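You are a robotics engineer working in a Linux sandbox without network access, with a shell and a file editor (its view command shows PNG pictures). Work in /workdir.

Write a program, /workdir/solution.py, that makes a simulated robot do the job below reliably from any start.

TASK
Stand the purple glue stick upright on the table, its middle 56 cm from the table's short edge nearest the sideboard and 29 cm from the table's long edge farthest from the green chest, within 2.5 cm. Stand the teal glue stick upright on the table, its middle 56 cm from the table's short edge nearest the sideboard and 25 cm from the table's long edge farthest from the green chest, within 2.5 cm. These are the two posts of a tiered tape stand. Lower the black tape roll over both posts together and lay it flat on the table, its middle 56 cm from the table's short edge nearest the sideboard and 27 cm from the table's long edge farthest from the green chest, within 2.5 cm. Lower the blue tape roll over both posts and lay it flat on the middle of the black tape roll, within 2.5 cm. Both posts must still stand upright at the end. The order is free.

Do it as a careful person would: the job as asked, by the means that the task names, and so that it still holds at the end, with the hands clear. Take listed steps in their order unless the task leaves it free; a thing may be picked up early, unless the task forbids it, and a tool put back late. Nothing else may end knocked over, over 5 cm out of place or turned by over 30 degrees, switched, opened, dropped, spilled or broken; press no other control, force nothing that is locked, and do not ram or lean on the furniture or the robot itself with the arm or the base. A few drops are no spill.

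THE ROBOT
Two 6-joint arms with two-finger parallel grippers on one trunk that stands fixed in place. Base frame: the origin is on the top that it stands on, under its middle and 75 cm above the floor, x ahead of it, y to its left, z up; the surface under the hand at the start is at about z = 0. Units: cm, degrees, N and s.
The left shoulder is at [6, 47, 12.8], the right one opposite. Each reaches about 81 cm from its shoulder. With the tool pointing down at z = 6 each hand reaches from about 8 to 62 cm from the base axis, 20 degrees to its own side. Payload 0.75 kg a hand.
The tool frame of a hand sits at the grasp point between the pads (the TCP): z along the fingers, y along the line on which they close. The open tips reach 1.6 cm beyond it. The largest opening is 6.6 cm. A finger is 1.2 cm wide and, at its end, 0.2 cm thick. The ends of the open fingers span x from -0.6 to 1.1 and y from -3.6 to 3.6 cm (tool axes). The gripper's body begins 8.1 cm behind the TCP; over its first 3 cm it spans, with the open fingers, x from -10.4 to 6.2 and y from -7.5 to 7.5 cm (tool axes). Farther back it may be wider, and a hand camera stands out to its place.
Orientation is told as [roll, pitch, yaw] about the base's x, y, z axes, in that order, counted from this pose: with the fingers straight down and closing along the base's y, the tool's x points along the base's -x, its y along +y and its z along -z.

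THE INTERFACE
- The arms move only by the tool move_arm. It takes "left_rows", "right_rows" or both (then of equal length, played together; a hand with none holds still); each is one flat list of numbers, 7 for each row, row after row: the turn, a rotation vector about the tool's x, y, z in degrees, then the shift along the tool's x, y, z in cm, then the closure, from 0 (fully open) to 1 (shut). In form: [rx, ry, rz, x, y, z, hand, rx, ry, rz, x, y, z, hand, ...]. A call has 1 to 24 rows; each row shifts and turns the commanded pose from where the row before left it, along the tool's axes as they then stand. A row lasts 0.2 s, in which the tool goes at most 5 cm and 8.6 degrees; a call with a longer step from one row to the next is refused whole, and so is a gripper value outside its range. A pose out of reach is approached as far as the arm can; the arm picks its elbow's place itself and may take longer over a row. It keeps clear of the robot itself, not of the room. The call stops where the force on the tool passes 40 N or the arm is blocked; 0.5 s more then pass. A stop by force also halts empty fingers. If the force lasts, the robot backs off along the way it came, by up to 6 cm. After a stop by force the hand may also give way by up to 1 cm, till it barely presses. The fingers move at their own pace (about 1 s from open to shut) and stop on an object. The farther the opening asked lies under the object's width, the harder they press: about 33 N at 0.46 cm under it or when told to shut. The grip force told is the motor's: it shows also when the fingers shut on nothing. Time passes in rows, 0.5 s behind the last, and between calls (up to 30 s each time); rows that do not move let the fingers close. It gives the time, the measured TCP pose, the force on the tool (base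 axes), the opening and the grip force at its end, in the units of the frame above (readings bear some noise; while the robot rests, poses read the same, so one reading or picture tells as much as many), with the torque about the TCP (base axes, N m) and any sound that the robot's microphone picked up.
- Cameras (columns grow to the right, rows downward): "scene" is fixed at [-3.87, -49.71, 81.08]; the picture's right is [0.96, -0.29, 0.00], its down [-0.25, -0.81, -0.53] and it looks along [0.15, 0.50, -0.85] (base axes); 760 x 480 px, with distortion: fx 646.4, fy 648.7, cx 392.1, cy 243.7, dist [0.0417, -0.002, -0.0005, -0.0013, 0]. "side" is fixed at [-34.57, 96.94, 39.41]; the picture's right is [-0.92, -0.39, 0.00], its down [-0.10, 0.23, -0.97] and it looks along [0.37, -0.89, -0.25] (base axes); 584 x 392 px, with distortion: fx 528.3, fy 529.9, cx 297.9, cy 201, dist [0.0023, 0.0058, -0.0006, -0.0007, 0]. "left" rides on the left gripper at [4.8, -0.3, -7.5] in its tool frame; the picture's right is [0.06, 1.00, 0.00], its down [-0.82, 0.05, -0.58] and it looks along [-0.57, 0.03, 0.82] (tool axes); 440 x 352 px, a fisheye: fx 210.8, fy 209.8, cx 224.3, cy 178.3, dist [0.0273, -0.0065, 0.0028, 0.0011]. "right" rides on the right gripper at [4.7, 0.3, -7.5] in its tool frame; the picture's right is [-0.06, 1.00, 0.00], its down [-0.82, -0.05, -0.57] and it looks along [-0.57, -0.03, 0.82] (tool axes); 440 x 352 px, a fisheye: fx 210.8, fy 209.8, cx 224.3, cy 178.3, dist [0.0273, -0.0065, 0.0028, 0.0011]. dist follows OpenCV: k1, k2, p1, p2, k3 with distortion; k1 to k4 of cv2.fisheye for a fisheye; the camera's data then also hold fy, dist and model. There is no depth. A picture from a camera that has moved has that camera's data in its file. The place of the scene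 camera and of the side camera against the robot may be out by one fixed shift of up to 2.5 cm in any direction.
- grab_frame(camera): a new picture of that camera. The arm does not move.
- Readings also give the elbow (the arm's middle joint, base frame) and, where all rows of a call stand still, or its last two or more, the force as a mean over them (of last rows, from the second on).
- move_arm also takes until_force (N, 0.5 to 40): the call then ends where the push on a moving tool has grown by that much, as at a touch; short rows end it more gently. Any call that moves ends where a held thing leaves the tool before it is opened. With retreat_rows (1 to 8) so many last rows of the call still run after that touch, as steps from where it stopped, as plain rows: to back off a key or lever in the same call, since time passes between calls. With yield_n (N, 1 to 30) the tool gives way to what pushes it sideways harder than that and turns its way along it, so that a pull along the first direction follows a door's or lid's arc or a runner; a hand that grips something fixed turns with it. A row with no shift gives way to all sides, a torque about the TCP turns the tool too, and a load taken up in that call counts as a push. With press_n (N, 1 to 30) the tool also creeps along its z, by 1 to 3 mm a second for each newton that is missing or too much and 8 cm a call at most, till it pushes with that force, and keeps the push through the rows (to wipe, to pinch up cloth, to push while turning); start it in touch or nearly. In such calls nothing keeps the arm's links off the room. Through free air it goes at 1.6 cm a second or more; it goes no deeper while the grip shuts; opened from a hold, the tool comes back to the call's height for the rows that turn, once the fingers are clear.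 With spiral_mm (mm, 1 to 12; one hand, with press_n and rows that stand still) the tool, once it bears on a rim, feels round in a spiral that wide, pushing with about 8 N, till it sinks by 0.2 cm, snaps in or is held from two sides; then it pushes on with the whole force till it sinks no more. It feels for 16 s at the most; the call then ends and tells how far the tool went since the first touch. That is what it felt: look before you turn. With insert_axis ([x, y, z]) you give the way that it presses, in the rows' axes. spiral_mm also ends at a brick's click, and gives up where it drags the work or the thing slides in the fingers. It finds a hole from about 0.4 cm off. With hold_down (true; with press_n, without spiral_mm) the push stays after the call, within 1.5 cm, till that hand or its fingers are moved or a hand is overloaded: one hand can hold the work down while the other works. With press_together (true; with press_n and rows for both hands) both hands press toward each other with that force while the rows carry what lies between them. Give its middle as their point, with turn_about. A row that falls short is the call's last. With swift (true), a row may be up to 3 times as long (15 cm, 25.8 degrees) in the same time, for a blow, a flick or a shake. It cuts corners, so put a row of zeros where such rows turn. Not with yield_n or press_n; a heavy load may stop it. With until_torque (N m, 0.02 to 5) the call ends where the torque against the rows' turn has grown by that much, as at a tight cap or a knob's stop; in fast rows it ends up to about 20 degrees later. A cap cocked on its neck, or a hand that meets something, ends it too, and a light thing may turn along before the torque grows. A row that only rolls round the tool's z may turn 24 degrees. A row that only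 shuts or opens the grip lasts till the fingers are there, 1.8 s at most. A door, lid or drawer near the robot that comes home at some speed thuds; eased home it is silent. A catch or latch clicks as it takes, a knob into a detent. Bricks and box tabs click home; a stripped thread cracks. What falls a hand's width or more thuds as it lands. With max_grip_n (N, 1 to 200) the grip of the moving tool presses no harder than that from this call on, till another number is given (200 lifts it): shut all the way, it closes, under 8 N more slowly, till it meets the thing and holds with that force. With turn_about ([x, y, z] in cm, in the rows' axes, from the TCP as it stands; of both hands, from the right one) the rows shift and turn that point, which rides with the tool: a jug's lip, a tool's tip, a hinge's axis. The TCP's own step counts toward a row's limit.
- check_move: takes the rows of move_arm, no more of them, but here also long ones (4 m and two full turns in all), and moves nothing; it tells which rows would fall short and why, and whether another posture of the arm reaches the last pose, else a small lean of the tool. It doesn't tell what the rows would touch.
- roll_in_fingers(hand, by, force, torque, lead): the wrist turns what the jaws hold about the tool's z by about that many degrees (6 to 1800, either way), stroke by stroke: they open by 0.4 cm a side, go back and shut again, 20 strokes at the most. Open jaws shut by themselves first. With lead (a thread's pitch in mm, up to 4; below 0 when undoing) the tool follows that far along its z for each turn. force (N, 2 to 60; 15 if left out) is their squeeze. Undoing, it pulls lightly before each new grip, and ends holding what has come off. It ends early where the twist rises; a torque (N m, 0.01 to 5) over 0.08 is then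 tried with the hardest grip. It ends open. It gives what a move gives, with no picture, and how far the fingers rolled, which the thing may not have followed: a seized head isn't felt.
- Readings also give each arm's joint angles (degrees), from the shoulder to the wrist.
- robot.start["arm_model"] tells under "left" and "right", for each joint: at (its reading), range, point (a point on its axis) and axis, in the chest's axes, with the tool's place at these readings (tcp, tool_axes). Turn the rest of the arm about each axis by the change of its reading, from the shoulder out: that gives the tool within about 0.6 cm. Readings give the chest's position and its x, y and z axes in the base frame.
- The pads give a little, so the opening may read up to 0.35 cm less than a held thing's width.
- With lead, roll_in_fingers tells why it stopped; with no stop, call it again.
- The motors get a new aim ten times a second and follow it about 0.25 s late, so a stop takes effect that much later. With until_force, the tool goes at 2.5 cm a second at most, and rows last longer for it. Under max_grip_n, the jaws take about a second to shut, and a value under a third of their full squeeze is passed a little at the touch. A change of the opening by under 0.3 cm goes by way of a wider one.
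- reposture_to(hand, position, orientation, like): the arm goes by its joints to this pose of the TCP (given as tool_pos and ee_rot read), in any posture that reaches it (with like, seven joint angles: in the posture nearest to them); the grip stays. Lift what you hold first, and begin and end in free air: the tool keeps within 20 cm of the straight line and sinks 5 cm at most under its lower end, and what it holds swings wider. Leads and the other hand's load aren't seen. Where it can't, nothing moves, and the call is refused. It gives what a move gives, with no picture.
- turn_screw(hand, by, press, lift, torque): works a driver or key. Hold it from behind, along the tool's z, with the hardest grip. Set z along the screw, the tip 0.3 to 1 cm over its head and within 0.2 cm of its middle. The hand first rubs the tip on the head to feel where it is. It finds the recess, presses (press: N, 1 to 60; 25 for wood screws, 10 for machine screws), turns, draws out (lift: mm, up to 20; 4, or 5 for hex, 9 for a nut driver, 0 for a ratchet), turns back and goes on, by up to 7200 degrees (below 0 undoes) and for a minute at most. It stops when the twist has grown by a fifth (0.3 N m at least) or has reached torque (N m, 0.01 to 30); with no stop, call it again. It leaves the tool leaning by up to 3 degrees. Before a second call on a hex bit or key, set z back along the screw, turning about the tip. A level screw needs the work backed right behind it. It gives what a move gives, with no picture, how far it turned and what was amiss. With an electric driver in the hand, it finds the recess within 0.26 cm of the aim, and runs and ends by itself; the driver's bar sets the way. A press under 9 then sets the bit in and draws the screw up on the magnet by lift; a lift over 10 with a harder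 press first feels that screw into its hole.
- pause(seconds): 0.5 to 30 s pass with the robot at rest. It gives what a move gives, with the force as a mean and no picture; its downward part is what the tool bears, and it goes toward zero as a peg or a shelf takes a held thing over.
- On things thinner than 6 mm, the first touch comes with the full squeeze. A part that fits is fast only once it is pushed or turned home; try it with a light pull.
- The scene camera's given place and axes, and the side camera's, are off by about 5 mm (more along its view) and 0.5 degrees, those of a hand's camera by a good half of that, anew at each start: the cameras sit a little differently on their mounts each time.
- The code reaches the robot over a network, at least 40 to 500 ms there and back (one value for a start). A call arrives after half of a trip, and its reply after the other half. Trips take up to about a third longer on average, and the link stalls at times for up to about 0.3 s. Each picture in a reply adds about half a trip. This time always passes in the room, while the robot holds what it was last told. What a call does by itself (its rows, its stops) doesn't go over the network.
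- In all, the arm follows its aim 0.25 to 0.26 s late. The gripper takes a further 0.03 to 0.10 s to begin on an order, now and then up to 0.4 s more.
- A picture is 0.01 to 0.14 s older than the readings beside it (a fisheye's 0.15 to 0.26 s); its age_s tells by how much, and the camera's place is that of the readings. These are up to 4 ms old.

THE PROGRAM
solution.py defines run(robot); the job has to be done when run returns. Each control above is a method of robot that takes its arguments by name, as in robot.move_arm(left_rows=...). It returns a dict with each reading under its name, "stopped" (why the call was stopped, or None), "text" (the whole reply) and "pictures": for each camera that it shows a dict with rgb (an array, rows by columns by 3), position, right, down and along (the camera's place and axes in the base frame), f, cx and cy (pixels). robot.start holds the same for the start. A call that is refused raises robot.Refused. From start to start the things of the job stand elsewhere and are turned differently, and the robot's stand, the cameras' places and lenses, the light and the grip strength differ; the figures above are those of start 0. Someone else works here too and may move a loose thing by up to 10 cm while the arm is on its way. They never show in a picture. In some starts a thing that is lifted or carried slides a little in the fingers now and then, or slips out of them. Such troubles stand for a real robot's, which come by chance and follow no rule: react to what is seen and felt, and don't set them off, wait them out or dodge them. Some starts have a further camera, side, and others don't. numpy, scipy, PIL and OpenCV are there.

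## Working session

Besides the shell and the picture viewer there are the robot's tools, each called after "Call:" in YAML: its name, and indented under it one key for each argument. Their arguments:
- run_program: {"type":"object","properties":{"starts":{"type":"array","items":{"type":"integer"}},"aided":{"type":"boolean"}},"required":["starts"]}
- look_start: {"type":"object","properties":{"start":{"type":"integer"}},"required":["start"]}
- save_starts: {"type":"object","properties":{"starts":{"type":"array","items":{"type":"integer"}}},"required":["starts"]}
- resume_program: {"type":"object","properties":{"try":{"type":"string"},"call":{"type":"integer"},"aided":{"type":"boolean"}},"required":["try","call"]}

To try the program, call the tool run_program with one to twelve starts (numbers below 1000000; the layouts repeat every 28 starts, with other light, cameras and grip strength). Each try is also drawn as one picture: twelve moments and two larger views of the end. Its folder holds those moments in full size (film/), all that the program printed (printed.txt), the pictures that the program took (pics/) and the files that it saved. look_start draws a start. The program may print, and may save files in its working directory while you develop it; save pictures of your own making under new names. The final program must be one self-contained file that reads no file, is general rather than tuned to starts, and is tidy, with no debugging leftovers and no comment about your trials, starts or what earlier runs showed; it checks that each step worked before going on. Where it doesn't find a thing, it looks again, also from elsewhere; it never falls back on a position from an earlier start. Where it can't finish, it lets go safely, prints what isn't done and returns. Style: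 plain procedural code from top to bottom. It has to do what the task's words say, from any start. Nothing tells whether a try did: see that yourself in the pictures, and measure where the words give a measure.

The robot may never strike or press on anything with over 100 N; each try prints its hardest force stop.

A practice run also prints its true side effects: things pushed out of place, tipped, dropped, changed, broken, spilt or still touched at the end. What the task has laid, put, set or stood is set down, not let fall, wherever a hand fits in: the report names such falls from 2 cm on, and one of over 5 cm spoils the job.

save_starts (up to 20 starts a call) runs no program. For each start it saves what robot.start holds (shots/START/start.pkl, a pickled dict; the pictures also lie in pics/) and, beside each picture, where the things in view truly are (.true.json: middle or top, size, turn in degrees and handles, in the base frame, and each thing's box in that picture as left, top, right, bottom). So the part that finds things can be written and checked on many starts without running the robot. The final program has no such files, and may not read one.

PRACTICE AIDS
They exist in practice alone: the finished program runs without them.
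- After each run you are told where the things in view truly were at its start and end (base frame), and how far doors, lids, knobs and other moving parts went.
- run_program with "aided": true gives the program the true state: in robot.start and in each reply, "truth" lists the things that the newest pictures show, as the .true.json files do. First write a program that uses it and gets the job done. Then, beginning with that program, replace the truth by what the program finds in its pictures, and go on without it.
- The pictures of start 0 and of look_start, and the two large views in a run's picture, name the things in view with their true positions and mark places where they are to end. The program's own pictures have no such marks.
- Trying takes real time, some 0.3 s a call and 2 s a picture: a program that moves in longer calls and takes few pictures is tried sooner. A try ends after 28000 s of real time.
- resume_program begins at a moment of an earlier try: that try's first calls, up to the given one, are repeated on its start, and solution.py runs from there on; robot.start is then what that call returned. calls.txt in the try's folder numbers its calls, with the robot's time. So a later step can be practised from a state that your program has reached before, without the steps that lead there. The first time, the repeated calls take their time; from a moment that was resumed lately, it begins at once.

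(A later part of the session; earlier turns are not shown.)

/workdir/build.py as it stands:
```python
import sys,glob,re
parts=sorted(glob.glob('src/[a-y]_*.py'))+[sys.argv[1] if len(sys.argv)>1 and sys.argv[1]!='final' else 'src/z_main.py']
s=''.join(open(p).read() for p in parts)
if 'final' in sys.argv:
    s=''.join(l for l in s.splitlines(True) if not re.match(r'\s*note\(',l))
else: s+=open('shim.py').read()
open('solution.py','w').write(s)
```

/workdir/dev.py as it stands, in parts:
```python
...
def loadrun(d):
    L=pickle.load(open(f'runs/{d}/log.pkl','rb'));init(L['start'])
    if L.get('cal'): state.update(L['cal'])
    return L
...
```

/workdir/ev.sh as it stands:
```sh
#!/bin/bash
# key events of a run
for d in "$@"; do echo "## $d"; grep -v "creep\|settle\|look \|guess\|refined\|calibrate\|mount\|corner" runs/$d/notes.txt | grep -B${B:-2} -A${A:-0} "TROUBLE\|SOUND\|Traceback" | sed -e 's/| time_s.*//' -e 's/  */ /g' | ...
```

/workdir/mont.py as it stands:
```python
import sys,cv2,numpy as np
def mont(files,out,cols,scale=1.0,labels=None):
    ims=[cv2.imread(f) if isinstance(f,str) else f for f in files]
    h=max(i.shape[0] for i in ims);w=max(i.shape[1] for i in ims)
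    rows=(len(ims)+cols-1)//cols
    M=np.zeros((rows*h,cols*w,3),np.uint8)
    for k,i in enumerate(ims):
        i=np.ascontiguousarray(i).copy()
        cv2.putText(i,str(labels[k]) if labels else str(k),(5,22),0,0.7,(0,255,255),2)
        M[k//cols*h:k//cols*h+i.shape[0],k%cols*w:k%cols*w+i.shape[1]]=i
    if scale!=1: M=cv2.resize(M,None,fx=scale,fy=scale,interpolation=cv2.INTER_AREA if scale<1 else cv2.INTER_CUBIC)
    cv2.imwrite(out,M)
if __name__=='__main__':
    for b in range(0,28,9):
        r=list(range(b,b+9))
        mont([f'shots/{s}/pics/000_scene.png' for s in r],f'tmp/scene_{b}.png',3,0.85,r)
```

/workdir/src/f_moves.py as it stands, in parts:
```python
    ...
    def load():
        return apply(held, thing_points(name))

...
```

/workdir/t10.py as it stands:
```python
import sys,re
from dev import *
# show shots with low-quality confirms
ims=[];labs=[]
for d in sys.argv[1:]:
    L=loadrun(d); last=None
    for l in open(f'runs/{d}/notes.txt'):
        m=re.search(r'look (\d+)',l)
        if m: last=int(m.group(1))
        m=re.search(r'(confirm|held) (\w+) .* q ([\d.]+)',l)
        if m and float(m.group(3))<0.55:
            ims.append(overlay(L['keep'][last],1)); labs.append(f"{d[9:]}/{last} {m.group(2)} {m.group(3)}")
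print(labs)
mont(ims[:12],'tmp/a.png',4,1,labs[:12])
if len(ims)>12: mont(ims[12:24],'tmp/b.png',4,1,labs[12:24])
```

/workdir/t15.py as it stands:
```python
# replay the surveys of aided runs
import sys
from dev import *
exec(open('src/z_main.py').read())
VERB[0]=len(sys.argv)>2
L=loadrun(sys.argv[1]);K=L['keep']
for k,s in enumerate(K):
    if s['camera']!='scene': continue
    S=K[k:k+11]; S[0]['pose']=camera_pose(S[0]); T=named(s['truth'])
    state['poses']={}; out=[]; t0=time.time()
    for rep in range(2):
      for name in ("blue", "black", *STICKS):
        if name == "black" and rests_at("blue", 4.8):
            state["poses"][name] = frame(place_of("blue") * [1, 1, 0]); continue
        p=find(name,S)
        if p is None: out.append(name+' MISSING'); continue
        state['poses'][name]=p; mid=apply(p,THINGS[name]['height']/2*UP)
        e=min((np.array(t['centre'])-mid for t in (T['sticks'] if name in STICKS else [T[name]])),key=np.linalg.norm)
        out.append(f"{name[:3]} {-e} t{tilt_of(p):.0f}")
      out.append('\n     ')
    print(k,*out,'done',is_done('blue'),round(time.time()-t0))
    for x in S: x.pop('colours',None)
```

```bash
cd /workdir && python3 build.py && python3 -c "import ast;ast.parse(open('solution.py').read())"
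```

```text
(no output)
```

Call:
run_program:
  starts: [2,4,5,6,7,8]
  aided: true

```text
start 2: the program ran to its end; ended at 307 s after 226 calls; force stops 0; side effects: none; picture: runs/009_start2/film.png
truly, at the start (base frame, cm): glue stick middle [21.6, -14.3, 4.9], turned -16.0 degrees; work table top [32.6, 14.2, 0.0], turned 90.0 degrees; glue stick middle [28.3, -9.7, 4.9], turned -134.0 degrees; duct tape middle [13.7, -27.5, 2.4], turned 65.0 degrees; masking tape middle [8.6, 14.9, 1.3], turned 172.0 degrees; wooden stick middle [48.8, 2.1, 7.0], turned 158.0 degrees; fruit bread pack middle [46.9, 2.7, 3.0], turned -135.0 degrees; tub lid middle [32.0, 21.8, 7.4], turned 83.0 degrees; cake pack middle [46.1, 14.7, 3.1], turned 150.0 degrees; rubber stamp middle [37.0, -13.0, 3.9], turned 100.0 degrees; ice cream tub middle [32.0, 21.8, 3.8], turned 83.0 degrees; wooden bowl middle [54.0, 9.8, 3.1], turned 90.0 degrees; wafer pack middle [54.8, 8.0, 2.0], turned 155.0 degrees; drink sachet middle [55.9, 18.6, 4.8], turned 89.0 degrees; drink sachet middle [56.0, 18.8, 3.9], turned 86.0 degrees; drink sachet middle [56.1, 18.6, 3.1], turned 92.0 degrees
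truly, at the end (base frame, cm): glue stick middle [18.4, -6.6, 4.9], turned -17.0 degrees; work table top [32.6, 14.2, 0.0], turned 90.0 degrees; glue stick middle [15.2, -6.5, 4.9], turned -134.0 degrees; duct tape middle [17.0, -6.1, 2.4], turned 67.0 degrees; masking tape middle [16.8, -5.8, 6.1], turned -162.0 degrees; clear plastic bag middle [31.7, 41.4, 0.8], its own corners [[38.5, 31.2, 0.0], [40.5, 50.2, 0.0], [20.0, 50.7, 0.2], [18.3, 34.5, 0.2]], 100% lying open; packing box middle [26.0, -49.0, 2.5], turned 92.0 degrees; plain paper slip middle [32.8, 41.6, 0.1], its own corners [[39.0, 34.8, 0.1], [41.1, 45.6, 0.1], [26.6, 48.4, 0.1], [24.5, 37.6, 0.1]], 100% lying open; plain paper slip middle [31.7, 41.8, 0.1], its own corners [[38.3, 35.3, 0.1], [39.8, 46.2, 0.1], [25.1, 48.3, 0.1], [23.6, 37.4, 0.1]], 100% lying open; plain paper slip middle [30.6, 42.0, 0.0], its own corners [[37.5, 35.9, 0.0], [38.4, 46.8, 0.1], [23.7, 48.1, 0.0], [22.7, 37.2, 0.0]], 100% lying open; index card middle [41.0, -38.0, 0.1], turned 178.0 degrees; water dish middle [23.5, 60.0, 1.6], turned 90.0 degrees; pressed-flat bag blank middle [50.5, 41.1, 1.2], its own corners [[60.0, 39.7, 1.7], [47.6, 50.3, 1.0], [40.9, 42.4, 0.5], [53.3, 31.9, 1.1]], 100% lying open; tub lid middle [32.0, 21.8, 7.4], turned 83.0 degrees; pressed-flat bag blank middle [52.6, 40.8, 1.5], its own corners [[61.8, 37.9, 1.9], [51.3, 50.4, 1.5], [43.5, 43.8, 0.9], [53.9, 31.3, 1.4]], 100% lying open; top blank of the fanned pile middle [54.8, 42.6, 1.9], its own corners [[62.3, 37.5, 2.1], [53.8, 49.8, 1.9], [54.2, 51.8, 2.0], [63.4, 38.3, 2.2]], 52% lying open
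truly, parts that move: kitchen scale tare button slides from 0 (shut) to 2 (open) mm: -0 at the start, -0 to -0 on the way, -0 at the end
The tape stand is built.

start 4: the program ran to its end; ended at 277 s after 223 calls; force stops 0; side effects: none; picture: runs/009_start4/film.png
truly, at the start (base frame, cm): glue stick middle [22.1, -19.4, 4.9], turned 132.0 degrees; work table top [32.6, 9.2, 0.0], turned 90.0 degrees; glue stick middle [29.4, -11.4, 4.9], turned -164.0 degrees; duct tape middle [4.1, -29.0, 2.4], turned 59.0 degrees; masking tape middle [6.2, 17.5, 1.3], turned -83.0 degrees; tub lid middle [32.0, 16.8, 7.4], turned 83.0 degrees; wooden stick middle [48.8, -2.9, 7.0], turned 158.0 degrees; ice cream tub middle [32.0, 16.8, 3.8], turned 83.0 degrees; index card middle [41.0, -43.0, 0.1], turned 178.0 degrees; fruit bread pack middle [46.9, -2.3, 3.0], turned -135.0 degrees; cake pack middle [46.1, 9.7, 3.1], turned 150.0 degrees; rubber stamp middle [37.0, -18.0, 3.9], turned 100.0 degrees; packing box middle [26.0, -54.0, 2.5], turned 92.0 degrees; ink pad middle [35.0, -29.0, 0.8], turned 90.0 degrees; wooden bowl middle [54.0, 4.8, 3.1], turned 90.0 degrees; wafer pack middle [54.8, 3.0, 2.0], turned 155.0 degrees
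truly, at the end (base frame, cm): glue stick middle [18.3, -11.0, 4.9], turned 131.0 degrees; work table top [32.6, 9.2, 0.0], turned 90.0 degrees; glue stick middle [15.0, -10.9, 4.9], turned -180.0 degrees; duct tape middle [16.8, -10.0, 2.4], turned 57.0 degrees; masking tape middle [16.7, -9.9, 6.1], turned -78.0 degrees; packing box middle [26.0, -54.0, 2.5], turned 92.0 degrees; clear plastic bag middle [31.7, 36.4, 0.8], its own corners [[38.5, 26.2, 0.0], [40.5, 45.2, 0.0], [20.0, 45.7, 0.2], [18.3, 29.5, 0.2]], 100% lying open; water dish middle [23.5, 55.0, 1.6], turned 90.0 degrees; index card middle [41.0, -43.0, 0.1], turned 178.0 degrees; plain paper slip middle [31.7, 36.8, 0.1], its own corners [[38.3, 30.3, 0.1], [39.8, 41.2, 0.1], [25.1, 43.3, 0.1], [23.6, 32.4, 0.1]], 100% lying open; plain paper slip middle [32.8, 36.6, 0.1], its own corners [[39.0, 29.8, 0.1], [41.1, 40.6, 0.1], [26.6, 43.4, 0.1], [24.5, 32.6, 0.1]], 100% lying open; plain paper slip middle [30.6, 37.0, 0.0], its own corners [[37.5, 30.9, 0.0], [38.4, 41.8, 0.1], [23.7, 43.1, 0.0], [22.7, 32.2, 0.0]], 100% lying open; top bag of the finished pile middle [49.8, 59.2, 2.1], its own corners [[56.4, 52.5, 1.8], [53.2, 68.5, 2.2], [43.1, 66.4, 2.2], [46.3, 50.5, 1.7]], 100% lying open; ink pad middle [35.0, -29.0, 0.8], turned 90.0 degrees; stapler arm middle [38.0, 70.1, 4.1], turned to -0.0 degrees (shut 0.0, open 9.0); pressed-flat bag blank middle [50.5, 36.1, 1.2], its own corners [[60.0, 34.7, 1.7], [47.6, 45.3, 1.0], [40.9, 37.4, 0.5], [53.3, 26.9, 1.1]], 100% lying open
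truly, parts that move: stapler arm turns from 0 (shut) to 9 (open) degrees: -0 at the start, -0 to -0 on the way, -0 at the end; kitchen scale tare button slides from 0 (shut) to 2 (open) mm: -0 at the start, -0 to -0 on the way, -0 at the end
The tape stand is built.

start 5: the program ran to its end; ended at 627 s after 302 calls; force stops 0; side effects: none; picture: runs/009_start5/film.png
truly, at the start (base frame, cm): glue stick middle [21.5, -9.3, 4.9], turned -59.0 degrees; work table top [32.6, 19.2, 0.0], turned 90.0 degrees; glue stick middle [27.9, 1.9, 4.9], turned -9.0 degrees; duct tape middle [5.7, -16.5, 2.4], turned 20.0 degrees; masking tape middle [7.4, 15.0, 1.3], turned 68.0 degrees; wooden stick middle [48.8, 7.1, 7.0], turned 158.0 degrees; ink pad middle [35.0, -19.0, 0.8], turned 90.0 degrees; fruit bread pack middle [46.9, 7.7, 3.0], turned -135.0 degrees; tub lid middle [32.0, 26.8, 7.4], turned 83.0 degrees; index card middle [41.0, -33.0, 0.1], turned 178.0 degrees; rubber stamp middle [37.0, -8.0, 3.9], turned 100.0 degrees; cake pack middle [46.1, 19.7, 3.1], turned 150.0 degrees; ice cream tub middle [32.0, 26.8, 3.8], turned 83.0 degrees; wooden bowl middle [54.0, 14.8, 3.1], turned 90.0 degrees; wafer pack middle [54.8, 13.0, 2.0], turned 155.0 degrees; packing box middle [26.0, -44.0, 2.5], turned 92.0 degrees
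truly, at the end (base frame, cm): glue stick middle [21.5, -9.3, 4.9], turned -59.0 degrees; work table top [32.6, 19.2, 0.0], turned 90.0 degrees; glue stick middle [27.9, 1.9, 4.9], turned -9.0 degrees; duct tape middle [5.7, -16.5, 2.4], turned 20.0 degrees; masking tape middle [7.4, 15.0, 1.3], turned 68.0 degrees; packing box middle [26.0, -44.0, 2.5], turned 92.0 degrees; index card middle [41.0, -33.0, 0.1], turned 178.0 degrees; clear plastic bag middle [31.7, 46.4, 0.8], its own corners [[38.5, 36.3, 0.0], [40.5, 55.2, 0.0], [19.9, 55.8, 0.2], [18.2, 39.5, 0.2]], 100% lying open; tub lid middle [32.0, 26.8, 7.4], turned 83.0 degrees; plain paper slip middle [30.6, 47.0, 0.0], its own corners [[37.5, 40.9, 0.0], [38.4, 51.8, 0.1], [23.7, 53.1, 0.0], [22.7, 42.2, 0.0]], 100% lying open; plain paper slip middle [31.7, 46.8, 0.1], its own corners [[38.2, 40.3, 0.1], [39.8, 51.2, 0.1], [25.1, 53.3, 0.1], [23.6, 42.4, 0.1]], 100% lying open; plain paper slip middle [32.8, 46.6, 0.1], its own corners [[39.0, 39.8, 0.1], [41.1, 50.6, 0.1], [26.6, 53.4, 0.1], [24.5, 42.6, 0.1]], 100% lying open; ice cream tub middle [32.0, 26.8, 3.8], turned 83.0 degrees; water dish middle [23.5, 65.0, 1.6], turned 90.0 degrees; ink pad middle [35.0, -19.0, 0.8], turned 90.0 degrees; pressed-flat bag blank middle [50.4, 46.1, 1.2], its own corners [[60.0, 44.8, 1.7], [47.6, 55.3, 1.0], [40.9, 47.5, 0.5], [53.3, 36.9, 1.1]], 100% lying open
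truly, parts that move: kitchen scale tare button slides from 0 (shut) to 2 (open) mm: -0 at the start, -0 to -0 on the way, -0 at the end
Looking again: the hand pictures don't match the scene picture
Looking again: the hand pictures don't match the scene picture
Looking again: the hand pictures don't match the scene picture
Looking again: the hand pictures don't match the scene picture
Looking again: the hand pictures don't match the scene picture
Looking again: the hand pictures don't match the scene picture
Looking again: the hand pictures don't match the scene picture
Looking again: the hand pictures don't match the scene picture
Looking again: not found: purple glue stick, teal glue stick
Looking again: not found: blue tape roll, purple glue stick, teal glue stick
Looking again: not found: blue tape roll, purple glue stick, teal glue stick
Looking again: not found: blue tape roll, purple glue stick, teal glue stick
Not done: purple glue stick, teal glue stick, black tape roll, blue tape roll

start 6: the program ran to its end; ended at 327 s after 225 calls; force stops 0; side effects: none; picture: runs/009_start6/film.png
truly, at the start (base frame, cm): glue stick middle [20.5, -19.0, 4.9], turned 76.0 degrees; work table top [32.6, 14.2, 0.0], turned 90.0 degrees; glue stick middle [26.4, -8.5, 4.9], turned -124.0 degrees; duct tape middle [4.1, -27.1, 2.4], turned -2.0 degrees; masking tape middle [5.1, 12.8, 1.3], turned -2.0 degrees; rubber stamp middle [37.0, -13.0, 3.9], turned 100.0 degrees; wooden stick middle [48.8, 2.1, 7.0], turned 158.0 degrees; fruit bread pack middle [46.9, 2.7, 3.0], turned -135.0 degrees; tub lid middle [32.0, 21.8, 7.4], turned 83.0 degrees; cake pack middle [46.1, 14.7, 3.1], turned 150.0 degrees; ice cream tub middle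 [32.0, 21.8, 3.8], turned 83.0 degrees; packing box middle [26.0, -49.0, 2.5], turned 92.0 degrees; ink pad middle [35.0, -24.0, 0.8], turned 90.0 degrees; index card middle [41.0, -38.0, 0.1], turned 178.0 degrees; wafer pack middle [54.8, 8.0, 2.0], turned 155.0 degrees; wooden bowl middle [54.0, 9.8, 3.1], turned 90.0 degrees
truly, at the end (base frame, cm): glue stick middle [18.2, -6.8, 4.9], turned 76.0 degrees; work table top [32.6, 14.2, 0.0], turned 90.0 degrees; glue stick middle [15.2, -6.7, 4.9], turned -125.0 degrees; duct tape middle [16.8, -5.7, 2.4], turned -4.0 degrees; masking tape middle [16.9, -5.7, 6.1], turned -3.0 degrees; packing box middle [26.0, -49.0, 2.5], turned 92.0 degrees; clear plastic bag middle [31.7, 41.4, 0.8], its own corners [[38.5, 31.3, 0.0], [40.5, 50.2, 0.0], [19.9, 50.8, 0.2], [18.2, 34.5, 0.2]], 100% lying open; plain paper slip middle [31.7, 41.8, 0.1], its own corners [[38.2, 35.3, 0.1], [39.8, 46.2, 0.1], [25.1, 48.3, 0.1], [23.6, 37.4, 0.1]], 100% lying open; plain paper slip middle [30.6, 42.0, 0.0], its own corners [[37.5, 35.9, 0.0], [38.4, 46.8, 0.1], [23.7, 48.1, 0.0], [22.7, 37.2, 0.0]], 100% lying open; plain paper slip middle [32.8, 41.6, 0.1], its own corners [[39.0, 34.8, 0.1], [41.1, 45.6, 0.1], [26.6, 48.4, 0.1], [24.5, 37.6, 0.1]], 100% lying open; index card middle [41.0, -38.0, 0.1], turned 178.0 degrees; water dish middle [23.5, 60.0, 1.6], turned 90.0 degrees; tub lid middle [32.0, 21.8, 7.4], turned 83.0 degrees; pressed-flat bag blank middle [50.4, 41.1, 1.2], its own corners [[60.0, 39.8, 1.7], [47.6, 50.3, 1.0], [40.9, 42.5, 0.5], [53.3, 31.9, 1.1]], 100% lying open; pressed-flat bag blank middle [52.6, 40.8, 1.5], its own corners [[61.8, 37.9, 1.9], [51.3, 50.4, 1.5], [43.5, 43.8, 0.9], [53.9, 31.3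, 1.4]], 100% lying open; top blank of the fanned pile middle [54.8, 42.6, 1.9], its own corners [[62.2, 37.6, 2.1], [53.7, 49.8, 1.9], [54.2, 51.8, 2.0], [63.4, 38.4, 2.2]], 52% lying open
truly, parts that move: kitchen scale tare button slides from 0 (shut) to 2 (open) mm: -0 at the start, -0 to -0 on the way, -0 at the end
The tape stand is built.

start 7: the program ran to its end; ended at 429 s after 262 calls; force stops 0; side effects: none; picture: runs/009_start7/film.png
truly, at the start (base frame, cm): glue stick middle [31.2, -12.6, 4.9], turned -50.0 degrees; work table top [32.6, 14.2, 0.0], turned 90.0 degrees; glue stick middle [25.6, -3.7, 4.9], turned -142.0 degrees; duct tape middle [13.6, -20.2, 2.4], turned -17.0 degrees; masking tape middle [4.1, 16.3, 1.3], turned 17.0 degrees; rubber stamp middle [37.0, -13.0, 3.9], turned 100.0 degrees; wooden stick middle [48.8, 2.1, 7.0], turned 158.0 degrees; tub lid middle [32.0, 21.8, 7.4], turned 83.0 degrees; fruit bread pack middle [46.9, 2.7, 3.0], turned -135.0 degrees; ink pad middle [35.0, -24.0, 0.8], turned 90.0 degrees; index card middle [41.0, -38.0, 0.1], turned 178.0 degrees; ice cream tub middle [32.0, 21.8, 3.8], turned 83.0 degrees; cake pack middle [46.1, 14.7, 3.1], turned 150.0 degrees; wooden bowl middle [54.0, 9.8, 3.1], turned 90.0 degrees; wafer pack middle [54.8, 8.0, 2.0], turned 155.0 degrees; packing box middle [26.0, -49.0, 2.5], turned 92.0 degrees
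truly, at the end (base frame, cm): glue stick middle [18.7, -6.3, 4.9], turned -50.0 degrees; work table top [32.6, 14.2, 0.0], turned 90.0 degrees; glue stick middle [15.5, -6.3, 4.9], turned -157.0 degrees; duct tape middle [17.2, -5.3, 2.4], turned 76.0 degrees; masking tape middle [17.2, -5.2, 6.1], turned 31.0 degrees; packing box middle [26.0, -49.0, 2.5], turned 92.0 degrees; clear plastic bag middle [31.7, 41.4, 0.8], its own corners [[38.5, 31.2, 0.0], [40.5, 50.2, 0.0], [20.0, 50.7, 0.2], [18.3, 34.5, 0.2]], 100% lying open; plain paper slip middle [31.7, 41.8, 0.1], its own corners [[38.3, 35.3, 0.1], [39.8, 46.2, 0.1], [25.1, 48.3, 0.1], [23.6, 37.4, 0.1]], 100% lying open; plain paper slip middle [30.6, 42.0, 0.0], its own corners [[37.5, 35.9, 0.0], [38.4, 46.8, 0.1], [23.7, 48.1, 0.0], [22.7, 37.2, 0.0]], 100% lying open; plain paper slip middle [32.8, 41.6, 0.1], its own corners [[39.0, 34.8, 0.1], [41.1, 45.6, 0.1], [26.6, 48.4, 0.1], [24.5, 37.6, 0.1]], 100% lying open; index card middle [41.0, -38.0, 0.1], turned 178.0 degrees; water dish middle [23.5, 60.0, 1.6], turned 90.0 degrees; tub lid middle [32.0, 21.8, 7.4], turned 83.0 degrees; pressed-flat bag blank middle [50.5, 41.1, 1.2], its own corners [[60.0, 39.7, 1.7], [47.6, 50.3, 1.0], [40.9, 42.4, 0.5], [53.3, 31.9, 1.1]], 100% lying open; pressed-flat bag blank middle [52.6, 40.8, 1.5], its own corners [[61.8, 37.9, 1.9], [51.3, 50.4, 1.5], [43.5, 43.8, 0.9], [53.9, 31.3, 1.4]], 100% lying open; top blank of the fanned pile middle [54.8, 42.6, 1.9], its own corners [[62.3, 37.5, 2.1], [53.8, 49.8, 1.9], [54.2, 51.8, 2.0], [63.4, 38.3, 2.2]], 52% lying open
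truly, parts that move: kitchen scale tare button slides from 0 (shut) to 2 (open) mm: -0 at the start, -0 to -0 on the way, -0 at the end
Looking again: the black tape roll isn't where it was
The tape stand is built.

start 8: the program ran to its end; ended at 474 s after 327 calls; force stops 0; side effects: none; picture: runs/009_start8/film.png
truly, at the start (base frame, cm): glue stick middle [28.5, -5.9, 4.9], turned -53.0 degrees; work table top [32.6, 19.2, 0.0], turned 90.0 degrees; glue stick middle [13.8, 8.8, 4.9], turned 154.0 degrees; duct tape middle [1.6, -19.9, 2.4], turned -166.0 degrees; masking tape middle [14.3, 28.2, 1.3], turned 53.0 degrees; tub lid middle [32.0, 26.8, 7.4], turned 83.0 degrees; rubber stamp middle [37.0, -8.0, 3.9], turned 100.0 degrees; cake pack middle [46.1, 19.7, 3.1], turned 150.0 degrees; ice cream tub middle [32.0, 26.8, 3.8], turned 83.0 degrees; ink pad middle [35.0, -19.0, 0.8], turned 90.0 degrees; wooden stick middle [48.8, 7.1, 7.0], turned 158.0 degrees; fruit bread pack middle [46.9, 7.7, 3.0], turned -135.0 degrees; drink sachet middle [55.9, 23.6, 4.8], turned 89.0 degrees; drink sachet middle [56.0, 23.8, 3.9], turned 86.0 degrees; wooden bowl middle [54.0, 14.8, 3.1], turned 90.0 degrees; drink sachet middle [56.1, 23.6, 3.1], turned 92.0 degrees
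truly, at the end (base frame, cm): glue stick middle [18.3, -1.8, 4.9], turned -52.0 degrees; work table top [32.6, 19.2, 0.0], turned 90.0 degrees; glue stick middle [15.3, -1.9, 4.9], turned 151.0 degrees; duct tape middle [16.8, -0.8, 2.4], turned -165.0 degrees; masking tape middle [16.8, -0.8, 6.1], turned 78.0 degrees; clear plastic bag middle [31.7, 46.4, 0.8], its own corners [[38.5, 36.2, 0.0], [40.5, 55.2, 0.0], [20.0, 55.7, 0.2], [18.3, 39.5, 0.2]], 100% lying open; packing box middle [26.0, -44.0, 2.5], turned 92.0 degrees; plain paper slip middle [31.7, 46.8, 0.1], its own corners [[38.3, 40.3, 0.1], [39.8, 51.2, 0.1], [25.1, 53.3, 0.1], [23.6, 42.4, 0.1]], 100% lying open; plain paper slip middle [32.8, 46.6, 0.1], its own corners [[39.0, 39.8, 0.1], [41.1, 50.6, 0.1], [26.6, 53.4, 0.1], [24.5, 42.6, 0.1]], 100% lying open; plain paper slip middle [30.6, 47.0, 0.0], its own corners [[37.5, 40.9, 0.0], [38.4, 51.8, 0.1], [23.7, 53.1, 0.0], [22.7, 42.2, 0.0]], 100% lying open; tub lid middle [32.0, 26.8, 7.4], turned 83.0 degrees; index card middle [41.0, -33.0, 0.1], turned 178.0 degrees; water dish middle [23.5, 65.0, 1.6], turned 90.0 degrees; pressed-flat bag blank middle [50.5, 46.1, 1.2], its own corners [[60.0, 44.7, 1.7], [47.6, 55.3, 1.0], [40.9, 47.4, 0.5], [53.3, 36.9, 1.1]], 100% lying open; ice cream tub middle [32.0, 26.8, 3.8], turned 83.0 degrees; pressed-flat bag blank middle [52.6, 45.8, 1.5], its own corners [[61.8, 42.9, 1.9], [51.3, 55.4, 1.5], [43.5, 48.8, 0.9], [53.9, 36.3, 1.4]], 100% lying open
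Looking again: the black tape roll isn't where it was
Looking again: the teal glue stick isn't where it was
The tape stand is built.
```

```bash
cd /workdir; grep "calibrate\|mount\|corner\|goal\|TROUBLE" runs/009_start5/notes.txt | cut -c1-150 | head -50; grep -h "calibrate\|mount" runs/009_start[24678]/notes.txt | cut -c1-150; python3 - <<'E'
from dev import *
L=loadrun('009_start5');K=L['keep']
mont([s['rgb'][...,::-1] for s in K[1:11]]+[cv2.resize(K[0]['rgb'][...,::-1],(440,278))],'tmp/a.png',4,0.9)
cv2.imwrite('tmp/b.png',K[0]['rgb'][...,::-1])
E
```

```text
[27 t=44.5] mount right [-0.1  -0.18  0.35] 0.53
[27 t=44.5] mount left [-0.14  0.07 -0.32] 0.43
[27 t=44.5] calibrate 40 [20, 22, 12, 21, 11, 28, 0, 12, 0, 20] 4
[27 t=44.5] TROUBLE the hand pictures don't match the scene picture
[52 t=89.7] mount right [-0.1  -0.2   0.37] 0.58
[52 t=89.7] mount left [-0.15  0.07 -0.33] 0.46
[52 t=89.7] calibrate 40 [29, 20, 12, 26, 17, 25, 15, 0, 0, 0] 6
[52 t=89.7] TROUBLE the hand pictures don't match the scene picture
[77 t=136.4] mount right [-0.1  -0.18  0.35] 0.57
[77 t=136.4] mount left [-0.14  0.06 -0.34] 0.49
[77 t=136.4] calibrate 40 [14, 11, 0, 25, 16, 22, 20, 0, 0, 0] 4
[77 t=136.4] TROUBLE the hand pictures don't match the scene picture
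[102 t=181.7] mount right [-0.1  -0.18  0.35] 0.56
[102 t=181.7] mount left [-0.13  0.06 -0.33] 0.44
[102 t=181.7] calibrate 40 [32, 25, 10, 28, 18, 23, 14, 15, 0, 0] 6
[102 t=181.7] TROUBLE the hand pictures don't match the scene picture
[127 t=228.8] mount right [-0.1  -0.18  0.39] 0.55
[127 t=228.8] mount left [-0.13  0.07 -0.3 ] 0.48
[127 t=228.8] calibrate 40 [13, 13, 0, 15, 0, 26, 21, 0, 0, 13] 3
[127 t=228.8] TROUBLE the hand pictures don't match the scene picture
[152 t=273.2] mount right [-0.09 -0.17  0.34] 0.56
[152 t=273.2] mount left [-0.13  0.07 -0.33] 0.51
[152 t=273.2] calibrate 40 [25, 17, 0, 19, 17, 23, 0, 18, 0, 0] 5
[152 t=273.2] TROUBLE the hand pictures don't match the scene picture
[177 t=320.2] mount right [-0.1  -0.17  0.35] 0.54
[177 t=320.2] mount left [-0.14  0.07 -0.35] 0.44
[177 t=320.2] calibrate 40 [20, 17, 11, 21, 13, 28, 20, 13, 0, 13] 6
[177 t=320.2] TROUBLE the hand pictures don't match the scene picture
[202 t=365.1] mount right [-0.12 -0.2   0.36] 0.57
[202 t=365.1] mount left [-0.13  0.03 -0.33] 0.46
[202 t=365.1] calibrate 40 [28, 19, 0, 24, 14, 26, 15, 0, 0, 0] 5
[202 t=365.1] TROUBLE the hand pictures don't match the scene picture
[227 t=410.3] mount right [-0.09 -0.18  0.36] 0.57
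[227 t=410.3] mount left [-0.16  0.07 -0.3 ] 0.49
[227 t=410.3] calibrate 40 [15, 0, 0, 20, 14, 22, 20, 15, 0, 0] 5
[227 t=410.3] calibrate 8 [0, 10, 0, 53, 36, 0, 28, 30, 0, 0] 5
[227 t=410.3] calibrate 4 [0, 15, 0, 49, 42, 0, 28, 30, 0, 0] 5
[227 t=410.3] corner [14, 14] 15.74
[227 t=410.3] goal [14.13  0.34  0.  ] [ 0.   0.  -0.3]
[227 t=410.3] TROUBLE not found: purple glue stick, teal glue stick
[252 t=483.0] TROUBLE not found: blue tape roll, purple glue stick, teal glue stick
[277 t=554.7] TROUBLE not found: blue tape roll, purple glue stick, teal glue stick
[302 t=627.2] TROUBLE not found: blue tape roll, purple glue stick, teal glue stick
[27 t=46.9] mount right [ 0.03  0.15 -0.02] 0.5
[27 t=46.9] mount left [ 0.16  0.13 -0.44] 0.57
[27 t=46.9] calibrate 40 [130, 124, 126, 163, 94, 57, 11, 36, 59, 29] 8
[27 t=46.9] calibrate 8 [176, 164, 150, 213, 165, 70, 42, 62, 89, 45] 10
[27 t=46.9] calibrate 4 [177, 170, 153, 218, 167, 74, 45, 63, 89, 47] 10
[27 t=43.4] mount right [ 0.17 -0.18 -0.39] 0.51
[27 t=43.4] mount left [-0.16  0.17 -0.28] 0.57
[27 t=43.4] calibrate 40 [127, 168, 116, 114, 144, 33, 97, 58, 113, 90] 10
[27 t=43.4] calibrate 8 [170, 209, 165, 191, 182, 50, 133, 115, 144, 135] 10
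[27 t=43.4] calibrate 4 [170, 210, 167, 197, 181, 52, 137, 116, 150, 134] 10
[26 t=48.8] mount right [-0.3   0.27  0.13] 0.5
[26 t=48.8] mount left [ 0.03 -0.22 -0.01] 0.53
[26 t=48.8] calibrate 40 [141, 174, 123, 154, 151, 42, 81, 67, 122, 89] 10
[26 t=48.8] calibrate 8 [176, 209, 174, 200, 192, 64, 135, 119, 191, 146] 10
[26 t=48.8] calibrate 4 [177, 210, 173, 202, 193, 65, 134, 121, 191, 147] 10
[27 t=53.3] mount right [ 0.18 -0.16 -0.22] 0.53
[27 t=53.3] mount left [-0.03  0.23  0.15] 0.55
[27 t=53.3] calibrate 40 [52, 119, 129, 88, 87, 16, 73, 48, 93, 80] 10
[27 t=53.3] calibrate 8 [77, 167, 177, 140, 127, 11, 162, 125, 173, 163] 10
[27 t=53.3] calibrate 4 [77, 166, 179, 144, 131, 12, 165, 124, 176, 163] 10
[27 t=46.0] mount right [ 0.07  0.23 -0.39] 0.49
[27 t=46.0] mount left [-0.12 -0.01  0.09] 0.47
[27 t=46.0] calibrate 40 [163, 192, 170, 154, 155, 45, 95, 88, 180, 126] 10
[27 t=46.0] calibrate 8 [172, 198, 201, 175, 180, 65, 131, 133, 212, 168] 10
[27 t=46.0] calibrate 4 [173, 200, 202, 175, 184, 66, 133, 134, 212, 167] 10
```

View /workdir/tmp/a.png

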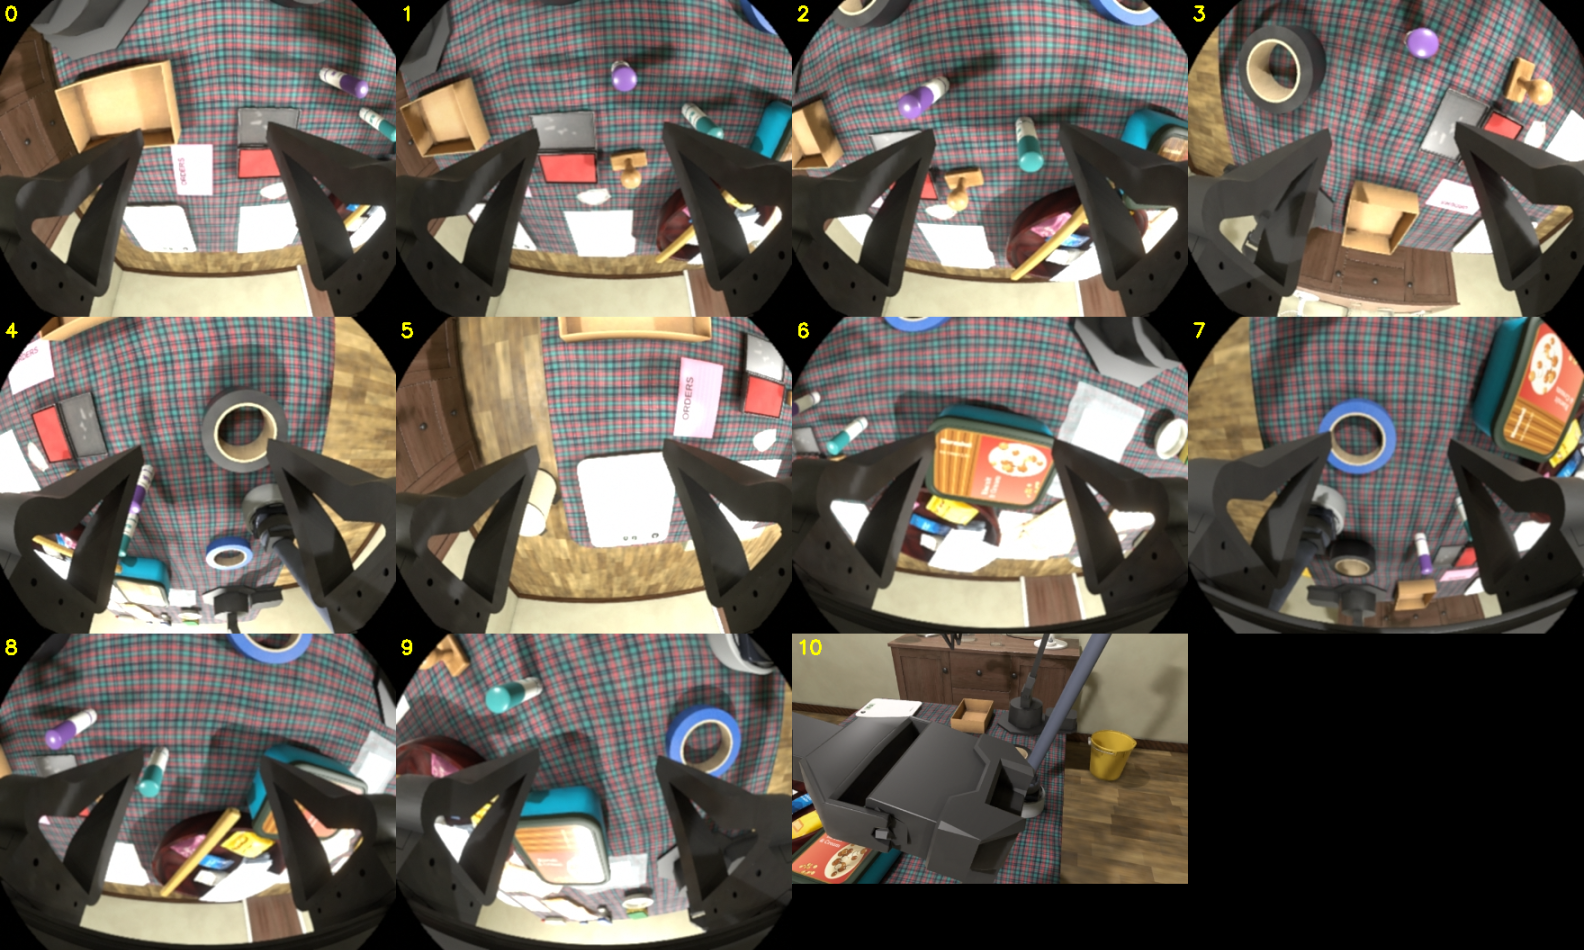

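View /workdir/tmp/b.png

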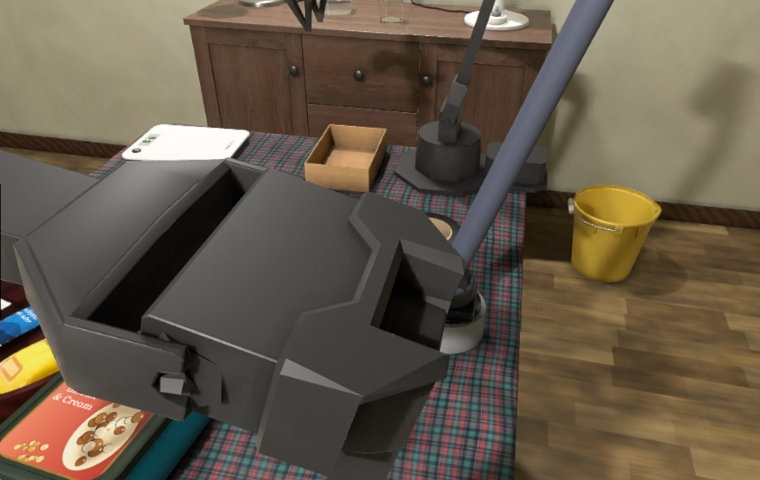

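```bash
cd /workdir && python3 - <<'E'
import pickle,numpy as np
np.set_printoptions(precision=2,suppress=True)
from mont import mont
import cv2
ims=[]
for s in range(40):
    S=pickle.load(open(f'shots/{s}/start.pkl','rb')); p=S['pictures']['scene']
    q=S['pictures'].get('side')
    print(s,np.round(p['position']),np.array(p['along']),round(p['f']),p['rgb'].shape[:2],'side' if q else '',np.round(q['position']) if q else '')
    ims.append(cv2.resize(p['rgb'][...,::-1],(304,192),interpolation=cv2.INTER_AREA))
mont(ims,'tmp/a.png',6)
E
```

```text
0 [ -4. -50.  81.] [ 0.15  0.5  -0.85] 646 (480, 760) side [-35.  97.  39.]
1 [-37. -37.  62.] [ 0.7   0.38 -0.61] 646 (480, 760) side [-40.  84.  52.]
2 [ 0. 57. 62.] [ 0.1  -0.75 -0.65] 580 (480, 760) side [-82. -61.  61.]
3 [-51. -44.  55.] [ 0.8   0.36 -0.48] 646 (480, 760) side [63. 44. 33.]
4 [-43. -33.  72.] [ 0.62  0.31 -0.72] 646 (480, 760) side [ 37. -86.  50.]
5 [-5. 62. 54.] [ 0.17 -0.81 -0.56] 595 (480, 760) side [59. 56. 34.]
6 [-42. -32.  73.] [ 0.67  0.19 -0.72] 646 (480, 760) side [74. 41. 34.]
7 [-12. -56.  71.] [ 0.29  0.62 -0.73] 646 (480, 760) side [-17.  66.  37.]
8 [-11. -40.  75.] [ 0.27  0.5  -0.82] 526 (480, 760) side [-72.  71.  48.]
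9 [87. 10. 77.] [-0.77 -0.07 -0.63] 489 (480, 760) side [-64. -38.  37.]
10 [-38. -80.  76.] [ 0.44  0.68 -0.58] 646 (480, 760) side [58. 52. 38.]
11 [-6. 55. 69.] [ 0.18 -0.66 -0.73] 494 (480, 760) side [-51. -47.  46.]
12 [-27. -65.  76.] [ 0.49  0.55 -0.68] 646 (480, 760) side [81. 37. 33.]
13 [-27. -37.  78.] [ 0.54  0.32 -0.78] 646 (480, 760) side [-67. -81.  49.]
14 [155.  16. 112.] [-0.83 -0.09 -0.55] 646 (480, 760) side [102.   4.  53.]
15 [-19. -57.  65.] [ 0.38  0.65 -0.66] 646 (480, 760) side [-18.  68.  41.]
16 [ -8. -49.  70.] [ 0.31  0.59 -0.74] 574 (480, 760) side [ 40. -67.  40.]
17 [-11.  42.  79.] [ 0.27 -0.51 -0.81] 422 (480, 760) side [70. 51. 32.]
18 [-4. 61. 68.] [ 0.1  -0.74 -0.67] 534 (480, 760) side [-10. -75.  42.]
19 [-25. -51.  60.] [ 0.5   0.62 -0.61] 646 (480, 760) side [ 40. -62.  45.]
20 [-25. -40.  68.] [ 0.5   0.47 -0.73] 646 (480, 760) side [ 27. -69.  41.]
21 [-22.  66.  98.] [ 0.28 -0.61 -0.74] 646 (480, 760) side [-50. -43.  45.]
22 [ 74. -45.  64.] [-0.75  0.33 -0.58] 646 (480, 760) side [-60. -44.  36.]
23 [-13. -46.  76.] [ 0.3   0.51 -0.81] 625 (480, 760) side [ 27. -74.  41.]
24 [-15.  53.  71.] [ 0.32 -0.63 -0.71] 451 (480, 760) side [-36. -55.  46.]
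25 [-24.  52.  65.] [ 0.39 -0.62 -0.68] 540 (480, 760) side [86. -1. 45.]
26 [64. 42. 85.] [-0.52 -0.48 -0.71] 646 (480, 760) side [-65. -19.  50.]
27 [-17.  58.  53.] [ 0.31 -0.76 -0.57] 535 (480, 760) side [-50. -46.  40.]
28 [-17.  60. 106.] [ 0.26 -0.52 -0.81] 646 (480, 760) side [-51. -48.  38.]
29 [-40. -43.  53.] [ 0.74  0.46 -0.49] 646 (480, 760) side [73. 35. 29.]
30 [  4. -50.  78.] [ 0.08  0.53 -0.85] 646 (480, 760) side [72. 31. 40.]
31 [-29. -52.  65.] [ 0.55  0.52 -0.65] 646 (480, 760) side [77. 19. 35.]
32 [  5.  81. 115.] [ 0.15 -0.61 -0.77] 646 (480, 760) side [-64. -14.  52.]
33 [-29.  74.  81.] [ 0.34 -0.69 -0.64] 646 (480, 760) side [30. 67. 36.]
34 [-0. 34. 78.] [ 0.15 -0.5  -0.85] 528 (480, 760) side [64. 40. 41.]
35 [-16. -56.  74.] [ 0.33  0.61 -0.72] 646 (480, 760) side [92. 76. 44.]
36 [-14.  53.  71.] [ 0.26 -0.62 -0.74] 572 (480, 760) side [87.  6. 41.]
37 [-52. -29.  62.] [ 0.79  0.21 -0.57] 646 (480, 760) side [ 74. -57.  43.]
38 [-27. -60.  59.] [ 0.45  0.68 -0.58] 646 (480, 760) side [80. 34. 33.]
39 [-5. 40. 83.] [ 0.17 -0.5  -0.85] 438 (480, 760) side [ 50. -73.  44.]
```

View /workdir/tmp/a.png

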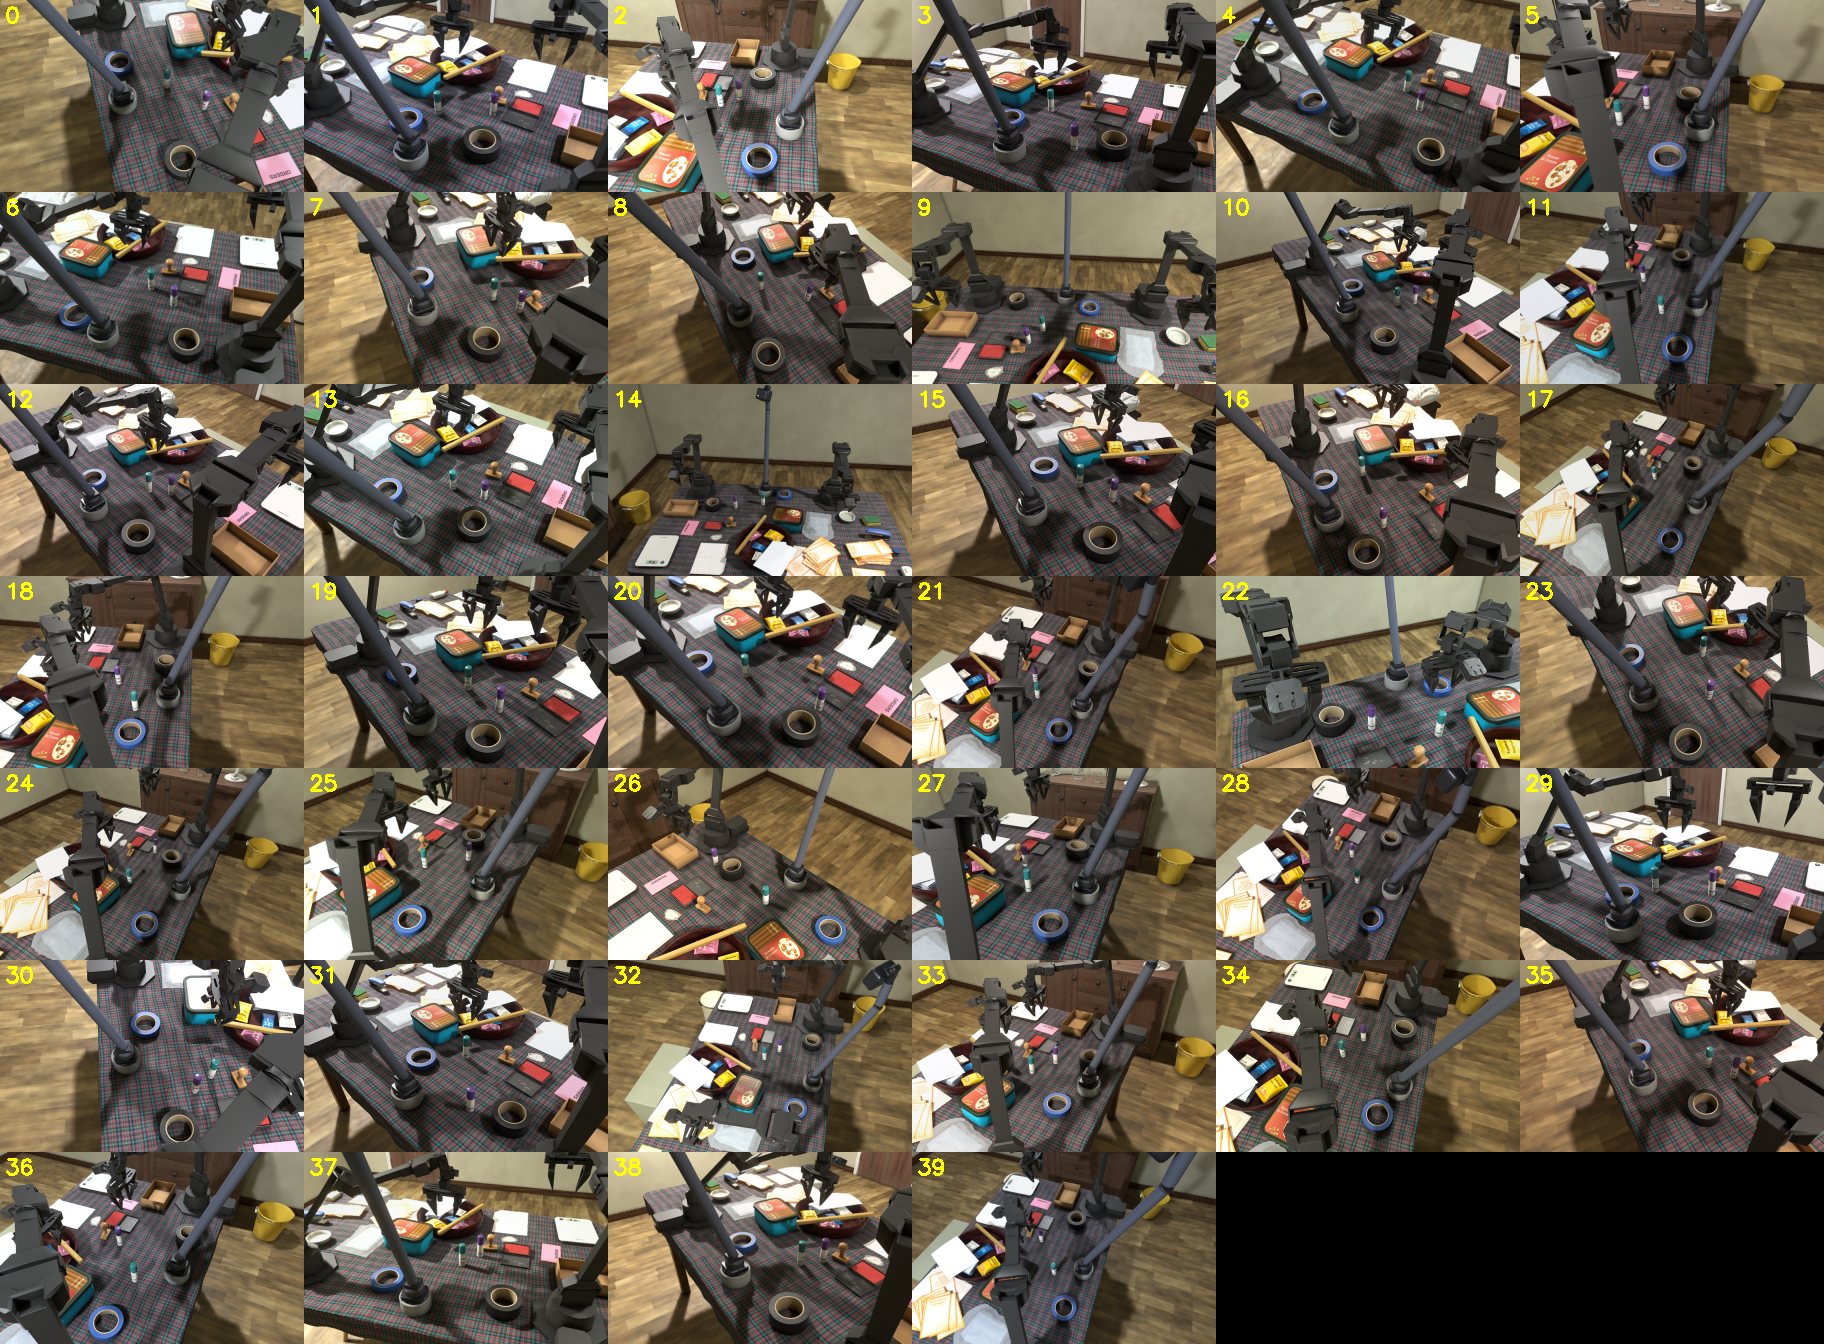

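```bash
cd /workdir && grep -h "calibrate 4 " runs/008_*/notes.txt | cut -c1-120; A=0 B=3 ./ev.sh 009_start7 009_start8; python3 t10.py 009_start2 009_start4 009_start6 009_start7 009_start8; grep -h "^\[[0-9]* t=[0-9.]*\] look" runs/009_start[24678]/notes.txt | awk '{print $6}' | sort -n | uniq -c | head -12
```

```text
[27 t=46.6] calibrate 4 [156, 195, 209, 199, 179, 37, 164, 134, 208, 167] 10
[26 t=39.5] calibrate 4 [141, 149, 117, 183, 145, 116, 106, 131, 106, 62] 10
[27 t=45.0] calibrate 4 [138, 151, 134, 171, 154, 54, 98, 121, 136, 114] 10
[27 t=42.5] calibrate 4 [165, 197, 149, 213, 174, 100, 141, 136, 129, 106] 10
## 009_start7
[110 t=184.5] confirm black [ 13.86 -20.21 0. ] moved 0.04 q 0.99
[115 t=189.7] truth ('d', 10.8, -13.8, 2.4, 0)
[115 t=189.7] confirm black [ 14.49 -20.52 0. ] moved 0.71 q 0.37
[118 t=194.6] TROUBLE the black tape roll isn't where it was
## 009_start8
[107 t=160.4] plan black right cost 0.98 grip [ 5.57 -16.87 4.4 ] [ -0. 0. -45.] end [17.48 3.9 4.4 ] [-0. 0. 0.]
[112 t=171.8] truth ('d', 6.6, -25.0, 2.4, 0)
[112 t=171.8] confirm black [ 2.19 -19.79 0. ] moved 0.34 q 0.29
[113 t=173.3] TROUBLE the black tape roll isn't where it was
--
[163 t=256.9] held black [-0.13 -4.7 4.4 ] [ 0.01 0. -1. ] world [15.03 1.15 9.97] [0.01 0.04 1. ] q 0.9 opening 1.74
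[163 t=256.9] confirm teal [14.65 -2.22 0. ] moved 1.18 q 0.48
[164 t=258.5] detour [np.float64(4.244253627042518), np.float64(3.5649175256078802), np.float64(3.311286292593321), np.float64(3.412005237937162), np.float64(3.9545078483613816), np.float64(
[185 t=281.4] TROUBLE the teal glue stick isn't where it was
['7/28 black 0.37', '8/27 black 0.29', '8/45 teal 0.48']
     61 0
      2 10
      2 11
      1 12
      2 13
      2 15
      3 16
      4 18
      2 19
      3 20
      2 21
      2 22
```

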